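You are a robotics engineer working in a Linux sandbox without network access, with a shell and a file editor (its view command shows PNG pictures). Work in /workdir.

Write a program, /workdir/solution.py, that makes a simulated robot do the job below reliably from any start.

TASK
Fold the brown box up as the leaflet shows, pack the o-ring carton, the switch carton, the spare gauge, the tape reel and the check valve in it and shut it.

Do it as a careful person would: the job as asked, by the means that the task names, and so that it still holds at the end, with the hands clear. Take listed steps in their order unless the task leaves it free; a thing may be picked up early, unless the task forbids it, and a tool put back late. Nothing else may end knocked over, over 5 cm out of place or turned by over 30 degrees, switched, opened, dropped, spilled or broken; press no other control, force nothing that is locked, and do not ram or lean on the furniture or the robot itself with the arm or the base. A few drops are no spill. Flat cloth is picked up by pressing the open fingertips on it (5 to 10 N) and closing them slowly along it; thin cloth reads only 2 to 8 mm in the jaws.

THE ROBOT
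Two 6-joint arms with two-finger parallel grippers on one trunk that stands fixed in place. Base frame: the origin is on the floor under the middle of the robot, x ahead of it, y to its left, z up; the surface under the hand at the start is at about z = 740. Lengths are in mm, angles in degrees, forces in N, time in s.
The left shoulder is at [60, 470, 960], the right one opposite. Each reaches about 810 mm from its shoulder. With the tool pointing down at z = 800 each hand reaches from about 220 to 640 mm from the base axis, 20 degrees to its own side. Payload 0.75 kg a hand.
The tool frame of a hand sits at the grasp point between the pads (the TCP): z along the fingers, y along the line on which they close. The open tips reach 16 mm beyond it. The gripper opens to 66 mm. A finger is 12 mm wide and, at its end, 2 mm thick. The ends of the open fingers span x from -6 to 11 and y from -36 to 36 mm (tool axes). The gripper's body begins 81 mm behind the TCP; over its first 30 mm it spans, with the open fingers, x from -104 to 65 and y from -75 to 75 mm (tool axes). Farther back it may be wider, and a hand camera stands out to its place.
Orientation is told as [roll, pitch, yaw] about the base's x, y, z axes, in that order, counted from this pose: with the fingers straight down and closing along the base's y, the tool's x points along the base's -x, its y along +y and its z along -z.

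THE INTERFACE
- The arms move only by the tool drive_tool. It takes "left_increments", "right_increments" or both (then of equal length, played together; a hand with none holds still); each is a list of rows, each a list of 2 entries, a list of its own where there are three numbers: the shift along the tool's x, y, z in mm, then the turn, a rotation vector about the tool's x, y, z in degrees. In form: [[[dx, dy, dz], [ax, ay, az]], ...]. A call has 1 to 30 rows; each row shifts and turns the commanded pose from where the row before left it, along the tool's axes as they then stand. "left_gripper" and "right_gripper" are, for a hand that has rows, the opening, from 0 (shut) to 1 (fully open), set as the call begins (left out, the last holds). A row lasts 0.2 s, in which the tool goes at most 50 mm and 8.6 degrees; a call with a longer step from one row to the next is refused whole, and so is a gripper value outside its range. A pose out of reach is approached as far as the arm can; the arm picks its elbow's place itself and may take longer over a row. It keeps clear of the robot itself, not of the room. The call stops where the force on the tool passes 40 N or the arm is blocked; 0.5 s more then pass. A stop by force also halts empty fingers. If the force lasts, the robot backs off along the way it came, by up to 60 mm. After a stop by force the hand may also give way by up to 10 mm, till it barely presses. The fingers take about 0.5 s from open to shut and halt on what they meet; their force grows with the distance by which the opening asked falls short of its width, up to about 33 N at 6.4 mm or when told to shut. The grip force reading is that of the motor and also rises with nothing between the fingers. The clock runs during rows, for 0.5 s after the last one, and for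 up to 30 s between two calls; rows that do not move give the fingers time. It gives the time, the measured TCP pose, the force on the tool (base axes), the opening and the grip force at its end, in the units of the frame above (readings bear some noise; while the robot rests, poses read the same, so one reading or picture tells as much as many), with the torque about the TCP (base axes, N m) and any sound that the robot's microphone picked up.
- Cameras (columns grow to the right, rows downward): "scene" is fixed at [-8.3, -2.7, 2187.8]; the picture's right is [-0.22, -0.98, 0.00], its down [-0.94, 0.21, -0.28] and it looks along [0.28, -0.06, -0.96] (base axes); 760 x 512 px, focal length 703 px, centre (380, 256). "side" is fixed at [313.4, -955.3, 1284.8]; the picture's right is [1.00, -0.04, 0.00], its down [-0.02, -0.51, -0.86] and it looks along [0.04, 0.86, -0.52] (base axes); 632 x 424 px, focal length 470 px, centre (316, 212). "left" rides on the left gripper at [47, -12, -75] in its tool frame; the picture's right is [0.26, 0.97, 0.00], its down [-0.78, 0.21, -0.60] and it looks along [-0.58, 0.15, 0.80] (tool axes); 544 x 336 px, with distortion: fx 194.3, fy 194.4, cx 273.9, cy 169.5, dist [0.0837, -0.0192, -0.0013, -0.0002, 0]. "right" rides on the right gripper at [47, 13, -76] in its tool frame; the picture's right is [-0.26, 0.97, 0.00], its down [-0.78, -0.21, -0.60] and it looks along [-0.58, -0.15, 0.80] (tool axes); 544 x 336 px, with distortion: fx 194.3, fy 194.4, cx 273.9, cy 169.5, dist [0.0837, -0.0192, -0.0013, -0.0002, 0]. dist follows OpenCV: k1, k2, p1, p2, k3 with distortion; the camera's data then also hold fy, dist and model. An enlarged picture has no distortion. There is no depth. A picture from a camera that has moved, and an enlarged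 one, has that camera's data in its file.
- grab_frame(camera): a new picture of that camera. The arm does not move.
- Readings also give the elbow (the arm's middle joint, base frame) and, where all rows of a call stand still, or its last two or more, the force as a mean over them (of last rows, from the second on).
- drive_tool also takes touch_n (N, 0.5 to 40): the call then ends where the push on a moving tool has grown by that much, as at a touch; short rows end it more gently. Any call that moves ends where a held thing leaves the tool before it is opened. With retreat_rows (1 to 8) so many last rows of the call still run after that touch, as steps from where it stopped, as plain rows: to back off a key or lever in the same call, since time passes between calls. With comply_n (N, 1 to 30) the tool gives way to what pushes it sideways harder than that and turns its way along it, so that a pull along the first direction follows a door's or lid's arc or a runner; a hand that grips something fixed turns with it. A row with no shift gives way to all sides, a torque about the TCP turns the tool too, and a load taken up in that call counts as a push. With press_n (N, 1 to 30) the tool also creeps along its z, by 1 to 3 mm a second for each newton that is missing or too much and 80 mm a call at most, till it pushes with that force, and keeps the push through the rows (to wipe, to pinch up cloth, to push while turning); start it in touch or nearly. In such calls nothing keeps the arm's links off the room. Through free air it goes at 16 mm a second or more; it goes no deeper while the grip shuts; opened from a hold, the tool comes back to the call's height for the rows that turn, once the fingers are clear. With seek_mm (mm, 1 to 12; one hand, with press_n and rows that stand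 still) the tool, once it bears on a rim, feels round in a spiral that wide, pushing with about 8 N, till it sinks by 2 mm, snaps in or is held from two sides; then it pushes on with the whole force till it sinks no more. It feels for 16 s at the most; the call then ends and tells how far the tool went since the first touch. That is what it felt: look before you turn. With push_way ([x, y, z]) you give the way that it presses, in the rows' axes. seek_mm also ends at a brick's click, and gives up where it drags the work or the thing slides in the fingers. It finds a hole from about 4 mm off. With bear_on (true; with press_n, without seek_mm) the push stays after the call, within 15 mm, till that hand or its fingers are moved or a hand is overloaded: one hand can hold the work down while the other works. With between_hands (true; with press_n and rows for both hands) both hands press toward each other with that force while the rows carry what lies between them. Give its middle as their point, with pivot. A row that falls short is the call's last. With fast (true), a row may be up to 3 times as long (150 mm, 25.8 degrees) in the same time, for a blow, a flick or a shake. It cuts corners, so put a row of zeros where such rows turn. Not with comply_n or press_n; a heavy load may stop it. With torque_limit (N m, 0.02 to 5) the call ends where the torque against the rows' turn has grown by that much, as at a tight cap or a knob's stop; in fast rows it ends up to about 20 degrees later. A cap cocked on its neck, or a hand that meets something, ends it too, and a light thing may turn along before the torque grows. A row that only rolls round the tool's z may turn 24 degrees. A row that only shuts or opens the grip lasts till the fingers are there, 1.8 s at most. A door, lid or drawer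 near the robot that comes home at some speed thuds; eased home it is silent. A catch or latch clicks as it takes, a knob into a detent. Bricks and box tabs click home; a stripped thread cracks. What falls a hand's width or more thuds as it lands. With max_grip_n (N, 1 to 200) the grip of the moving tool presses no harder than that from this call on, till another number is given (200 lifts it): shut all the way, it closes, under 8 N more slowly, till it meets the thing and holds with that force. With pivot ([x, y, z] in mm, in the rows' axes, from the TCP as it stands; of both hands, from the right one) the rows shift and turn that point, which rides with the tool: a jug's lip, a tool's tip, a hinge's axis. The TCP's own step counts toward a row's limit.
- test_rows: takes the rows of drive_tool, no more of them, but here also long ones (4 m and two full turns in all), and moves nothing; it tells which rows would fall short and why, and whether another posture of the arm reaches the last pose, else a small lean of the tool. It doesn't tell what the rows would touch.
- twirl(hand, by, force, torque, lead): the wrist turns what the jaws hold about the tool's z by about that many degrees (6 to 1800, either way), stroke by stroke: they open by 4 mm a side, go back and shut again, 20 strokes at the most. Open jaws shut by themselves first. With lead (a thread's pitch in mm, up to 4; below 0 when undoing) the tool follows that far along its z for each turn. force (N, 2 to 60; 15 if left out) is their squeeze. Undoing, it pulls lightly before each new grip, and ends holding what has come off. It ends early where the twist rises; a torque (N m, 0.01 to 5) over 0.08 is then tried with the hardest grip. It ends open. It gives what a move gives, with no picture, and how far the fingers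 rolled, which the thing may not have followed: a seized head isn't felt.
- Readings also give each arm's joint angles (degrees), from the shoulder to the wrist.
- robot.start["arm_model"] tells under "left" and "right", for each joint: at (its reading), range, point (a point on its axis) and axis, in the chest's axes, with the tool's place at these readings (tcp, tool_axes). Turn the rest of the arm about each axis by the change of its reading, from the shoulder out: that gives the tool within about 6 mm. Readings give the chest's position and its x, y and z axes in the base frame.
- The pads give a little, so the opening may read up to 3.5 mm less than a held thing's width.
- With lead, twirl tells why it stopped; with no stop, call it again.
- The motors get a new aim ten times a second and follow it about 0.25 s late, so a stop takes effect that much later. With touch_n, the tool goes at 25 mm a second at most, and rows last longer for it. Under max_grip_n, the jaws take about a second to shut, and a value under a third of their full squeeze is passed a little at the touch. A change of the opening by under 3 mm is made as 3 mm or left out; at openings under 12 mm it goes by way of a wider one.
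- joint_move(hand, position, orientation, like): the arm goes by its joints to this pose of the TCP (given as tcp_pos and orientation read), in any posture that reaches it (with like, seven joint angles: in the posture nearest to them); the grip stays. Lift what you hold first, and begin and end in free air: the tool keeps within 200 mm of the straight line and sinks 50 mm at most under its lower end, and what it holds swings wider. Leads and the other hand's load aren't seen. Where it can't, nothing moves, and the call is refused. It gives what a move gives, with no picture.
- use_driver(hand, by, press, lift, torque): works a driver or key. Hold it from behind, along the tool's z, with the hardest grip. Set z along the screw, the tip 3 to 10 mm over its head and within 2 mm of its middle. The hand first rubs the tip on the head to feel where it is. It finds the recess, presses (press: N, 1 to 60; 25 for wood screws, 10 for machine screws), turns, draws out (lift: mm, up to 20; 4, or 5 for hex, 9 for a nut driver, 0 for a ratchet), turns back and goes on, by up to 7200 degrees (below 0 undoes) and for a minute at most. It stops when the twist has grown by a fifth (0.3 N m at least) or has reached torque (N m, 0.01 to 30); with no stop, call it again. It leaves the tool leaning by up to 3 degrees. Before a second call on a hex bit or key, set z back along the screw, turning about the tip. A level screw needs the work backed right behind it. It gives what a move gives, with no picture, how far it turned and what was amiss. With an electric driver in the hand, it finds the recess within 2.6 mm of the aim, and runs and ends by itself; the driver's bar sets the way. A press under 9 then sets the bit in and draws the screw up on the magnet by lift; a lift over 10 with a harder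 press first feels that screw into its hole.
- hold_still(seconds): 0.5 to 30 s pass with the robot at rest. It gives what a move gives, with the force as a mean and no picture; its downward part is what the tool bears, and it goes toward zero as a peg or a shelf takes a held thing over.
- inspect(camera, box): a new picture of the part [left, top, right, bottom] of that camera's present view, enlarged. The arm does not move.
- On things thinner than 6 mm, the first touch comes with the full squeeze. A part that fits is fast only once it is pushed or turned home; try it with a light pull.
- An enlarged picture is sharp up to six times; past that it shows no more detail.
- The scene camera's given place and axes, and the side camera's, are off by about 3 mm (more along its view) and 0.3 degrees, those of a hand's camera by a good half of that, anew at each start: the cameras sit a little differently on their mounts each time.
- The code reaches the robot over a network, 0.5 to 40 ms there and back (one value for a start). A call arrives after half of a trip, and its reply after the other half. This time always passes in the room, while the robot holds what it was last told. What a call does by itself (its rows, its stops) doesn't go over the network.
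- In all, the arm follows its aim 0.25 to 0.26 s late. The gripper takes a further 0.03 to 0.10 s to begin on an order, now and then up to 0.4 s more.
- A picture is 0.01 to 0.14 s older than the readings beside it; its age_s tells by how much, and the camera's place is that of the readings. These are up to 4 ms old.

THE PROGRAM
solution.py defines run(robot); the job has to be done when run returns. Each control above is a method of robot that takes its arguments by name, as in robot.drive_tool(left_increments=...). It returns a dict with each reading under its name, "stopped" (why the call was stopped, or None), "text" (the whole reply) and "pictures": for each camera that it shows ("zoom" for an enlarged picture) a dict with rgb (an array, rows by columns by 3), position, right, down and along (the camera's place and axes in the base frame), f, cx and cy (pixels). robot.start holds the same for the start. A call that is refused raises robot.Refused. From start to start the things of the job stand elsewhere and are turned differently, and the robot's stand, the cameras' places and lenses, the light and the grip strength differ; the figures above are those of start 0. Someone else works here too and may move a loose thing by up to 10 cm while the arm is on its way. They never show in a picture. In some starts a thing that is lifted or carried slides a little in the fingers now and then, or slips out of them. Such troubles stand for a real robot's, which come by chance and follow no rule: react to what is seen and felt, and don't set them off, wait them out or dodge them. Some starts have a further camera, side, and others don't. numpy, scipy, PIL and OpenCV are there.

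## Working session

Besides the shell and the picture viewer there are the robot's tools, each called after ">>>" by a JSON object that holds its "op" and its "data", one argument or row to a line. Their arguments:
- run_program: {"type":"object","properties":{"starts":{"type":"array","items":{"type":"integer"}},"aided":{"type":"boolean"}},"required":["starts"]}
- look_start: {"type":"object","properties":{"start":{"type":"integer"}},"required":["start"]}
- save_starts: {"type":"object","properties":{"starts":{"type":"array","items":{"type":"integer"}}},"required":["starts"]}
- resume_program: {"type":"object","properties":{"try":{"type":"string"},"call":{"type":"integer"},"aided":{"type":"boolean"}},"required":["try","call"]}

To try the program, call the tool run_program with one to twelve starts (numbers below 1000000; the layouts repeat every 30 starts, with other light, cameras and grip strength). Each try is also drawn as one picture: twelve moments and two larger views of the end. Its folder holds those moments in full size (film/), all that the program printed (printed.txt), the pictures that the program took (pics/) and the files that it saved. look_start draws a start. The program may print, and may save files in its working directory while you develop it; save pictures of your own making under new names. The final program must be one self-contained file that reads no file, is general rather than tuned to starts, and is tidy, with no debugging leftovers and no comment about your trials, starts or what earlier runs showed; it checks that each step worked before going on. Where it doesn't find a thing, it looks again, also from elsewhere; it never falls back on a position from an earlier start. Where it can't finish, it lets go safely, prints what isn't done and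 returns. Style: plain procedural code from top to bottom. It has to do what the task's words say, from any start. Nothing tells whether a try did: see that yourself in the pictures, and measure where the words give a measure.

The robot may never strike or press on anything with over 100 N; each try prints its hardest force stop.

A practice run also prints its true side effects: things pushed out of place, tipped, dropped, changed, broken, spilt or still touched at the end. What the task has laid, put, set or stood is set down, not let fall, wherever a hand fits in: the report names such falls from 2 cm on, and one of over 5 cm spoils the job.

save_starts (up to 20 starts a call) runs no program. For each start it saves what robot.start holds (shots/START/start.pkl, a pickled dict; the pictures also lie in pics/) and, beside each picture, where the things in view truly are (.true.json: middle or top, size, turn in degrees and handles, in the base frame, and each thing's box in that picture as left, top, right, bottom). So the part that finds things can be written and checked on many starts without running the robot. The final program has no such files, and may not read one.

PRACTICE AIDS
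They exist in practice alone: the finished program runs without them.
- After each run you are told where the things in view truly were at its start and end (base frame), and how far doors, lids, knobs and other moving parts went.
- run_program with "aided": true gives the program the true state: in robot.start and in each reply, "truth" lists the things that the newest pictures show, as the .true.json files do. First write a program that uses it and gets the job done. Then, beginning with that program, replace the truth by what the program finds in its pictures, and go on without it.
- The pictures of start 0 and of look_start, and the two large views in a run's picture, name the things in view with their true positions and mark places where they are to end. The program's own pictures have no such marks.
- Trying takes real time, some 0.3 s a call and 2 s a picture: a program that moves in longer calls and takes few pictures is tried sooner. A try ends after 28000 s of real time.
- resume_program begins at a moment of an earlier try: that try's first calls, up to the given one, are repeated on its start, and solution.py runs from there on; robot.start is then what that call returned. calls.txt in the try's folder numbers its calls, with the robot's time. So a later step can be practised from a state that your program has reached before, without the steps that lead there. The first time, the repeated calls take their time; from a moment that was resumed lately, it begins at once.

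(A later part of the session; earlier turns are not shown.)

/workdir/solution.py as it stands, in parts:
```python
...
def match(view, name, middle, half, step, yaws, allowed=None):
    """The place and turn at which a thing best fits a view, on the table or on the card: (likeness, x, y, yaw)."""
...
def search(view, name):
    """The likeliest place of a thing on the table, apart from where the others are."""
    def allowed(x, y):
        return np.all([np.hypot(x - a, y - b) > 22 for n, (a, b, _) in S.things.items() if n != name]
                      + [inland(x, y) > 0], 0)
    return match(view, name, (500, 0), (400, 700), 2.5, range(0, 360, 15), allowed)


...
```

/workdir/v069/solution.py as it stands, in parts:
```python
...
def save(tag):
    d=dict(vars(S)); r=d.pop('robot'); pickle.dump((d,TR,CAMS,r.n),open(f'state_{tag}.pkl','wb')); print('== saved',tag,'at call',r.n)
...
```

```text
truly, at the start (base frame, mm): brown box middle [369.0, 112.0, 741.0], turned 176.0 degrees; o-ring carton middle [516.0, 391.0, 750.0], turned 110.0 degrees; brown box inside top [369.0, 110.0, 743.0], turned 176.0 degrees; switch carton middle [407.0, -316.0, 750.0], turned -80.0 degrees; spare gauge middle [224.0, -210.0, 751.0], turned 139.0 degrees; tape reel middle [424.0, 425.0, 748.0], turned 162.0 degrees; check valve middle [380.0, -427.0, 750.0], turned 49.0 degrees; brown box lid middle [355.0, -109.0, 741.0], turned to 0.0 degrees (shut 90.0, open 0.0); brown box lid flap middle [348.0, -212.0, 741.0], turned to 0.0 degrees (shut 90.0, open 0.0); brown box right lid wing middle [237.0, -105.0, 741.0], turned to 0.0 degrees (shut 90.0, open 0.0); brown box back wall middle [362.0, -1.0, 741.0], turned to -0.0 degrees (shut 90.0, open 0.0); brown box left lid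 wing middle [472.0, -120.0, 741.0], turned to 0.0 degrees (shut 90.0, open 0.0); brown box right back ear middle [234.0, 7.0, 741.0], turned to 0.0 degrees (shut 90.0, open 0.0); brown box left back ear middle [490.0, -9.0, 741.0], turned to 0.0 degrees (shut 90.0, open 0.0); brown box right side middle [241.0, 120.0, 741.0], turned to 0.0 degrees (shut 90.0, open 0.0); brown box front wall middle [376.0, 225.0, 741.0], turned to -0.0 degrees (shut 90.0, open 0.0)
truly, at the end (base frame, mm): brown box middle [372.0, 34.0, 741.0], turned -179.0 degrees; o-ring carton middle [330.0, 67.0, 753.0], turned 91.0 degrees; brown box inside top [372.0, 32.0, 743.0], turned -179.0 degrees; switch carton middle [367.0, -7.0, 753.0], turned -90.0 degrees; spare gauge middle [417.0, 1.0, 754.0], turned -176.0 degrees; tape reel middle [408.0, 71.0, 751.0], turned -106.0 degrees; check valve middle [319.0, -10.0, 753.0], turned 90.0 degrees
truly, parts that move: brown box lid turns from 90 (shut) to 0 (open) degrees: 0 at the start, -0.6 to 94.6 on the way, 94.5 at the end; brown box lid flap turns from 90 (shut) to 0 (open) degrees: 0 at the start, 0 to 130.5 on the way, 85.2 at the end; brown box right lid wing turns from 90 (shut) to 0 (open) degrees: 0 at the start, 0 to 172 on the way, 98 at the end; brown box back wall turns from 90 (shut) to 0 (open) degrees: -0 at the start, -0.2 to 90.6 on the way, 87.8 at the end; brown box left lid wing turns from 90 (shut) to 0 (open) degrees: 0 at the start, 0 to 172 on the way, 92.7 at the end; brown box right back ear turns from 90 (shut) to 0 (open) degrees: 0 at the start, -78.7 to 172 on the way, 89.5 at the end; brown box left back ear turns from 90 (shut) to 0 (open) degrees: 0 at the start, -76.3 to 172 on the way, 89.5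 at the end; brown box right side turns from 90 (shut) to 0 (open) degrees: 0 at the start, 0 to 161.2 on the way, 91.2 at the end
75 s: carry switch carton
133 s: carry spare gauge
182 s: drag
209 s: pinch side+
254 s: pinch side+
300 s: drag
332 s: pinch side-
374 s: pinch side-
420 s: bend side-
478 s: bend side+
548 s: drag
592 s: fold_ear front ear-
643 s: squeeze_ear front ear-
707 s: fold_ear back ear-
760 s: squeeze_ear back ear-
821 s: drag
867 s: fold_ear front ear+
922 s: squeeze_ear front ear+
976 s: fold_ear back ear+
1039 s: squeeze_ear back ear+
1091 s: pinch inner
1144 s: roll_front
1228 s: drag
1262 s: pinch wing+
1309 s: pinch wing-
1351 s: pinch wing-
1394 s: bend wing-
1444 s: bend wing+
1497 s: drag
1534 s: pinch flap
1575 s: bend flap
1630 s: carry tape reel
1678 s: carry o-ring carton
1724 s: carry spare gauge
1745 s: carry spare gauge
1797 s: carry switch carton
1846 s: carry check valve
1894 s: shut_lid
1996 s: look_at_lid
The box is folded, packed and shut.

start 135: the program ran to its end; ended at 2191 s after 1007 calls; force stops 0; side effects: none; picture: runs/073_start135/film.png
truly, at the start (base frame, mm): brown box middle [436.0, 50.0, 741.0], turned -164.0 degrees; o-ring carton middle [418.0, 339.0, 750.0], turned -26.0 degrees; brown box inside top [437.0, 48.0, 743.0], turned -164.0 degrees; switch carton middle [499.0, -368.0, 750.0], turned -102.0 degrees; spare gauge middle [678.0, -350.0, 751.0], turned 139.0 degrees; tape reel middle [594.0, 458.0, 748.0], turned 134.0 degrees; check valve middle [396.0, -369.0, 750.0], turned -95.0 degrees; brown box right lid wing middle [387.0, -199.0, 741.0], turned to 0.0 degrees (shut 90.0, open 0.0); brown box right back ear middle [345.0, -94.0, 741.0], turned to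 0.0 degrees (shut 90.0, open 0.0); brown box lid middle [499.0, -162.0, 741.0], turned to 0.0 degrees (shut 90.0, open 0.0); brown box back wall middle [468.0, -59.0, 741.0], turned to -0.0 degrees (shut 90.0, open 0.0); brown box right front ear middle [282.0, 122.0, 741.0], turned to -0.0 degrees (shut 90.0, open 0.0); brown box front wall middle [405.0, 159.0, 741.0], turned to -0.0 degrees (shut 90.0, open 0.0); brown box wall top middle [396.0, 187.0, 741.0], turned to -0.0 degrees (shut 90.0, open 0.0); brown box inner wall middle [388.0, 216.0, 741.0], turned to -0.0 degrees (shut 90.0, open 0.0); brown box lid flap middle [528.0, -262.0, 741.0], turned to 0.0 degrees (shut 90.0, open 0.0)
truly, at the end (base frame, mm): brown box middle [387.0, 46.0, 741.0], turned 178.0 degrees; o-ring carton middle [348.0, 78.0, 753.0], turned 89.0 degrees; brown box inside top [387.0, 44.0, 743.0], turned 178.0 degrees; switch carton middle [379.0, 4.0, 753.0], turned -92.0 degrees; spare gauge middle [429.0, 13.0, 754.0], turned -166.0 degrees; tape reel middle [420.0, 83.0, 751.0], turned -137.0 degrees; check valve middle [329.0, 10.0, 753.0], turned -92.0 degrees
truly, parts that move: brown box right lid wing turns from 90 (shut) to 0 (open) degrees: 0 at the start, 0 to 172 on the way, 97.7 at the end; brown box right back ear turns from 90 (shut) to 0 (open) degrees: 0 at the start, -76.6 to 172 on the way, 89.5 at the end; brown box lid turns from 90 (shut) to 0 (open) degrees: 0 at the start, -1 to 94.6 on the way, 93.6 at the end; brown box back wall turns from 90 (shut) to 0 (open) degrees: -0 at the start, -0.3 to 90.6 on the way, 87.7 at the end; brown box right front ear turns from 90 (shut) to 0 (open) degrees: -0 at the start, -76.6 to 172 on the way, 89.6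 at the end; brown box front wall turns from 90 (shut) to 0 (open) degrees: -0 at the start, -0.4 to 90.8 on the way, 89.5 at the end; brown box wall top turns from 90 (shut) to 0 (open) degrees: -0 at the start, -1.5 to 97.2 on the way, 94.9 at the end; brown box inner wall turns from 90 (shut) to 0 (open) degrees: -0 at the start, -0 to 110.3 on the way, 84.3 at the end
74 s: carry switch carton
135 s: carry o-ring carton
167 s: carry check valve
202 s: drag
237 s: pinch side+
285 s: drag
318 s: pinch side+
368 s: drag
400 s: pinch side-
443 s: pinch side-
482 s: pinch side-
528 s: drag
561 s: bend side-
620 s: bend side+
687 s: drag
731 s: fold_ear front ear-
783 s: squeeze_ear front ear-
841 s: fold_ear back ear-
895 s: squeeze_ear back ear-
945 s: drag
988 s: fold_ear front ear+
1043 s: squeeze_ear front ear+
1097 s: fold_ear back ear+
1160 s: squeeze_ear back ear+
1215 s: pinch inner
1269 s: roll_front
1348 s: drag
1381 s: pinch wing+
1434 s: drag
1474 s: pinch wing-
1523 s: bend wing-
1572 s: bend wing+
1626 s: drag
1665 s: pinch flap
1705 s: bend flap
1759 s: carry tape reel
1808 s: carry o-ring carton
1856 s: carry spare gauge
1901 s: carry switch carton
1936 s: carry switch carton
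1987 s: carry check valve
2024 s: carry check valve
2067 s: shut_lid
2169 s: look_at_lid
The box is folded, packed and shut.

start 138: the program ran to its end; ended at 2182 s after 974 calls; force stops 1, the hardest at 43 N; side effects: none; picture: runs/073_start138/film.png
truly, at the start (base frame, mm): brown box middle [385.0, 21.0, 741.0], turned -160.0 degrees; o-ring carton middle [392.0, 438.0, 750.0], turned -21.0 degrees; brown box inside top [386.0, 19.0, 743.0], turned -160.0 degrees; switch carton middle [294.0, -360.0, 750.0], turned -111.0 degrees; spare gauge middle [459.0, -373.0, 751.0], turned 125.0 degrees; tape reel middle [360.0, 308.0, 748.0], turned 153.0 degrees; check valve middle [633.0, -290.0, 750.0], turned 135.0 degrees; brown box right back ear middle [304.0, -129.0, 741.0], turned to 0.0 degrees (shut 90.0, open 0.0); brown box front wall middle [346.0, 127.0, 741.0], turned to -0.0 degrees (shut 90.0, open 0.0); brown box right lid wing middle [353.0, -231.0, 741.0], turned to 0.0 degrees (shut 90.0, open 0.0); brown box wall top middle [336.0, 155.0, 741.0], turned to -0.0 degrees (shut 90.0, open 0.0); brown box inner wall middle [325.0, 183.0, 741.0], turned to -0.0 degrees (shut 90.0, open 0.0); brown box back wall middle [425.0, -85.0, 741.0], turned to -0.0 degrees (shut 90.0, open 0.0); brown box right side middle [265.0, -23.0, 741.0], turned to 0.0 degrees (shut 90.0, open 0.0); brown box right front ear middle [226.0, 82.0, 741.0], turned to -0.0 degrees (shut 90.0, open 0.0); brown box lid middle [462.0, -187.0, 741.0], turned to 0.0 degrees (shut 90.0, open 0.0)
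truly, at the end (base frame, mm): brown box middle [373.0, 28.0, 741.0], turned -179.0 degrees; o-ring carton middle [334.0, 63.0, 753.0], turned 90.0 degrees; brown box inside top [373.0, 27.0, 743.0], turned -179.0 degrees; switch carton middle [369.0, -12.0, 753.0], turned 91.0 degrees; spare gauge middle [420.0, -19.0, 754.0], turned -2.0 degrees; tape reel middle [408.0, 66.0, 751.0], turned -122.0 degrees; check valve middle [324.0, -15.0, 753.0], turned -89.0 degrees
truly, parts that move: brown box right back ear turns from 90 (shut) to 0 (open) degrees: 0 at the start, -78.9 to 172 on the way, 89.5 at the end; brown box front wall turns from 90 (shut) to 0 (open) degrees: -0 at the start, -1 to 91.1 on the way, 89.5 at the end; brown box right lid wing turns from 90 (shut) to 0 (open) degrees: 0 at the start, 0 to 172 on the way, 95.2 at the end; brown box wall top turns from 90 (shut) to 0 (open) degrees: -0 at the start, -1.5 to 97.2 on the way, 94.9 at the end; brown box inner wall turns from 90 (shut) to 0 (open) degrees: -0 at the start, -0 to 109.6 on the way, 84.3 at the end; brown box back wall turns from 90 (shut) to 0 (open) degrees: -0 at the start, -0.6 to 90.6 on the way, 87.8 at the end; brown box right side turns from 90 (shut) to 0 (open) degrees: 0 at the start, 0 to 161.3 on the way, 90.2 at the end; brown box right front ear turns from 90 (shut) to 0 (open) degrees: -0 at the start, -78.9 to 172 on the way, 89.6 at the end
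75 s: carry spare gauge
115 s: carry spare gauge
146 s: carry tape reel
179 s: carry switch carton
213 s: carry check valve
256 s: drag
290 s: pinch side+
329 s: pinch side+
378 s: drag
409 s: pinch side-
446 s: pinch side-
487 s: pinch side-
532 s: bend side-
590 s: drag
637 s: bend side+
703 s: drag
748 s: fold_ear front ear-
798 s: squeeze_ear front ear-
857 s: fold_ear back ear-
910 s: squeeze_ear back ear-
972 s: drag
1014 s: fold_ear front ear+
1068 s: squeeze_ear front ear+
1123 s: fold_ear back ear+
1187 s: squeeze_ear back ear+
1244 s: pinch inner
1295 s: roll_front
1383 s: drag
1417 s: pinch wing+
1464 s: pinch wing-
1504 s: pinch wing-
1547 s: bend wing-
1597 s: drag
drag was stopped: stopped in row 6 (left hand): the force on the tool passed its limit at 43 N (the readings are from after the stop); the commanded pose is now the measured one
1640 s: bend wing+
1699 s: drag
1735 s: pinch flap
1775 s: bend flap
1834 s: carry tape reel
1882 s: carry o-ring carton
1928 s: carry spare gauge
1971 s: carry switch carton
2016 s: carry check valve
2061 s: shut_lid
2159 s: look_at_lid
The box is folded, packed and shut.
```

```bash
cd /workdir; cmp solution.py v073/solution.py && echo same; python3 - <<'E'
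import re,os
from PIL import Image, ImageDraw
A,B=[],[]
for k in [23,113,120,121,123,125,126,129,132,133,135,138]:
    d=f'runs/073_start{k}'
    t=float(re.search(r'(\d+) s: shut_lid',open(d+'/printed.txt').read()).group(1))
    calls=[l.split() for l in open(d+'/calls.txt') if re.match(r'\d',l)]
    looks=[c for c in calls if c[3] in('inspect','grab_frame')]
    pics=sorted([f for f in os.listdir(d+'/pics') if f.endswith('png') and not f.startswith('000')],key=lambda f:int(f.split('_')[0]))
    z=[p for p,c in zip(pics,looks) if float(c[1])<=t+0.6 and 'zoom' in p][-1]
    e=[p for p in pics if 'zoom' in p][-1]
    for L,f in ((A,z),(B,e)):
        im=Image.open(d+'/pics/'+f).convert('RGB').resize((456,307),Image.LANCZOS); ImageDraw.Draw(im).text((5,5),f'{k} {f}',fill='red'); L.append(im)
    if k==125: Image.open(d+'/pics/'+z).resize((1140,768),Image.LANCZOS).save('v/c.png')
for L,n in ((A,'v/a.png'),(B,'v/b.png')):
    W=Image.new('RGB',(456*4,307*3))
    for i,t in enumerate(L): W.paste(t,((i%4)*456,(i//4)*307))
    W.save(n)
E
```

```text
same
```

View /workdir/v/b.png

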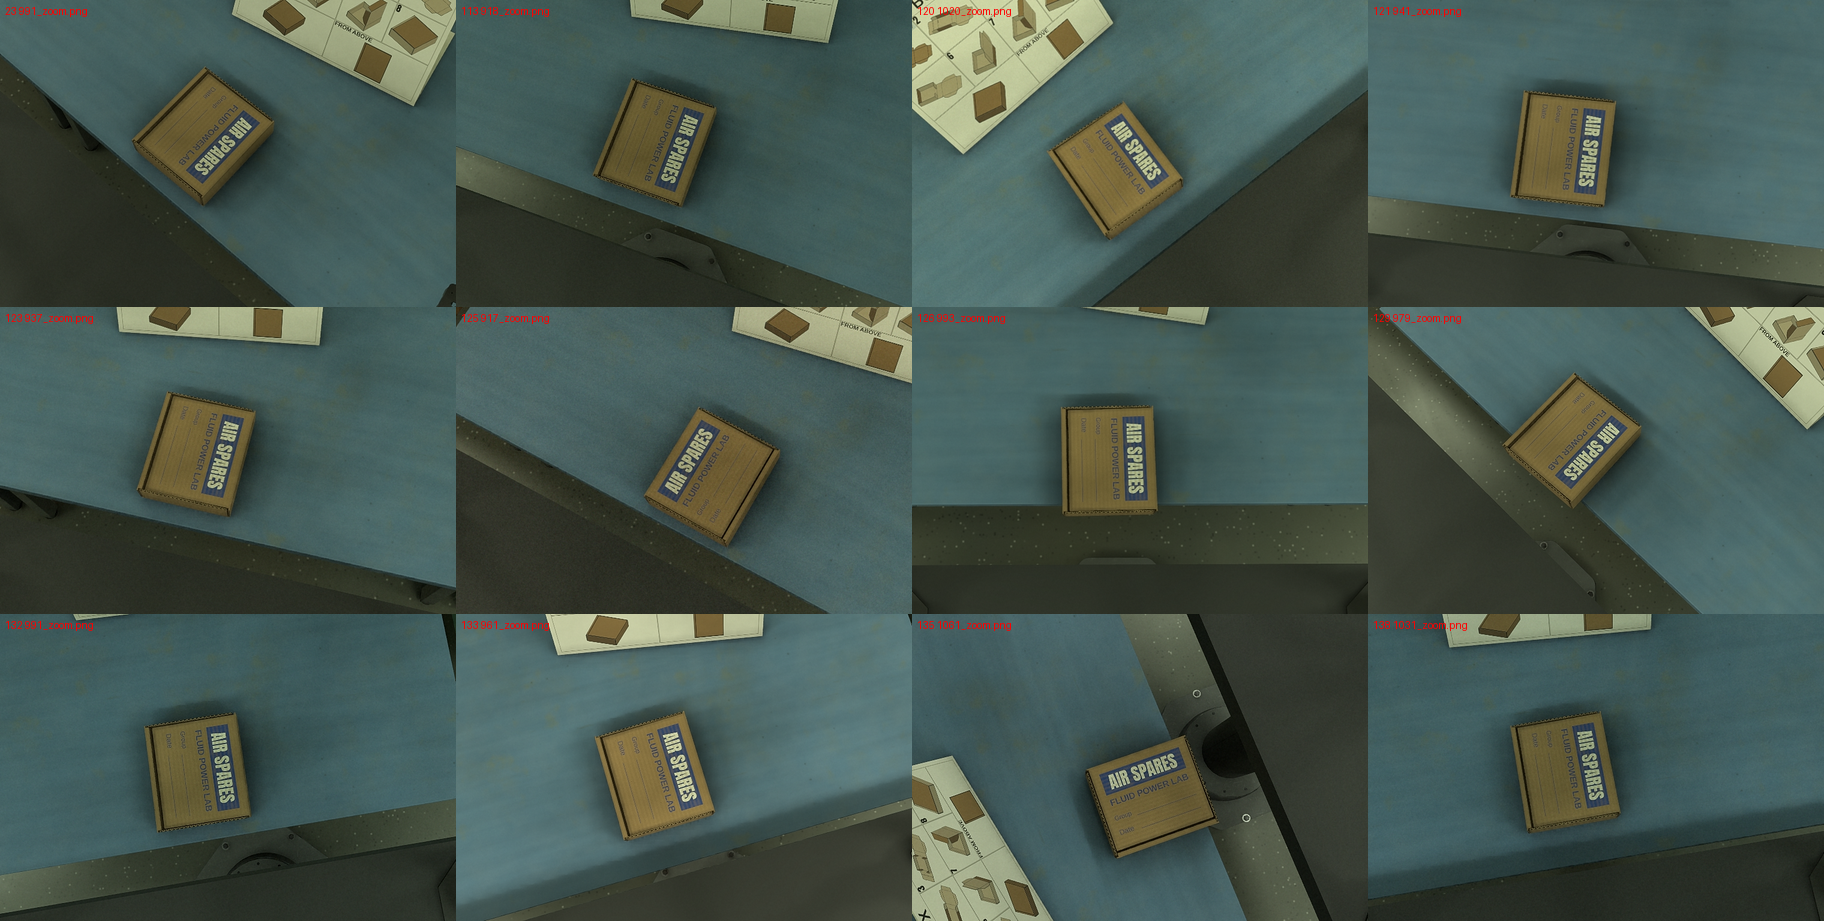

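View /workdir/v/c.png

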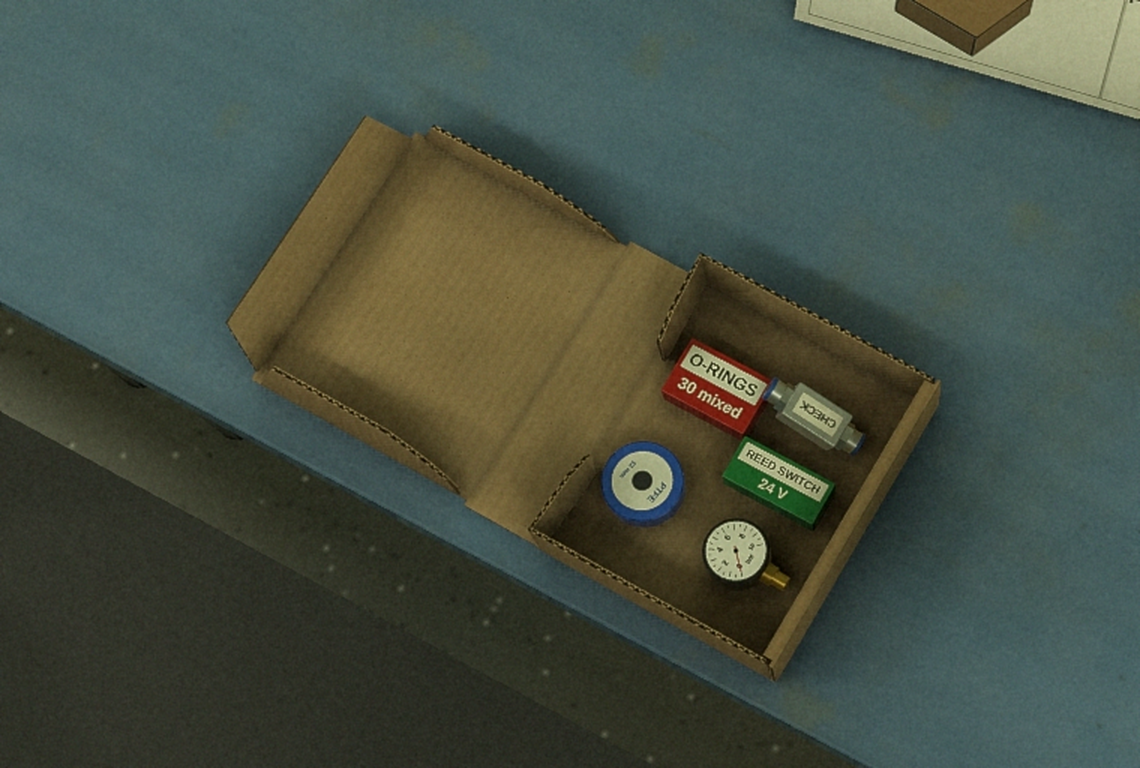

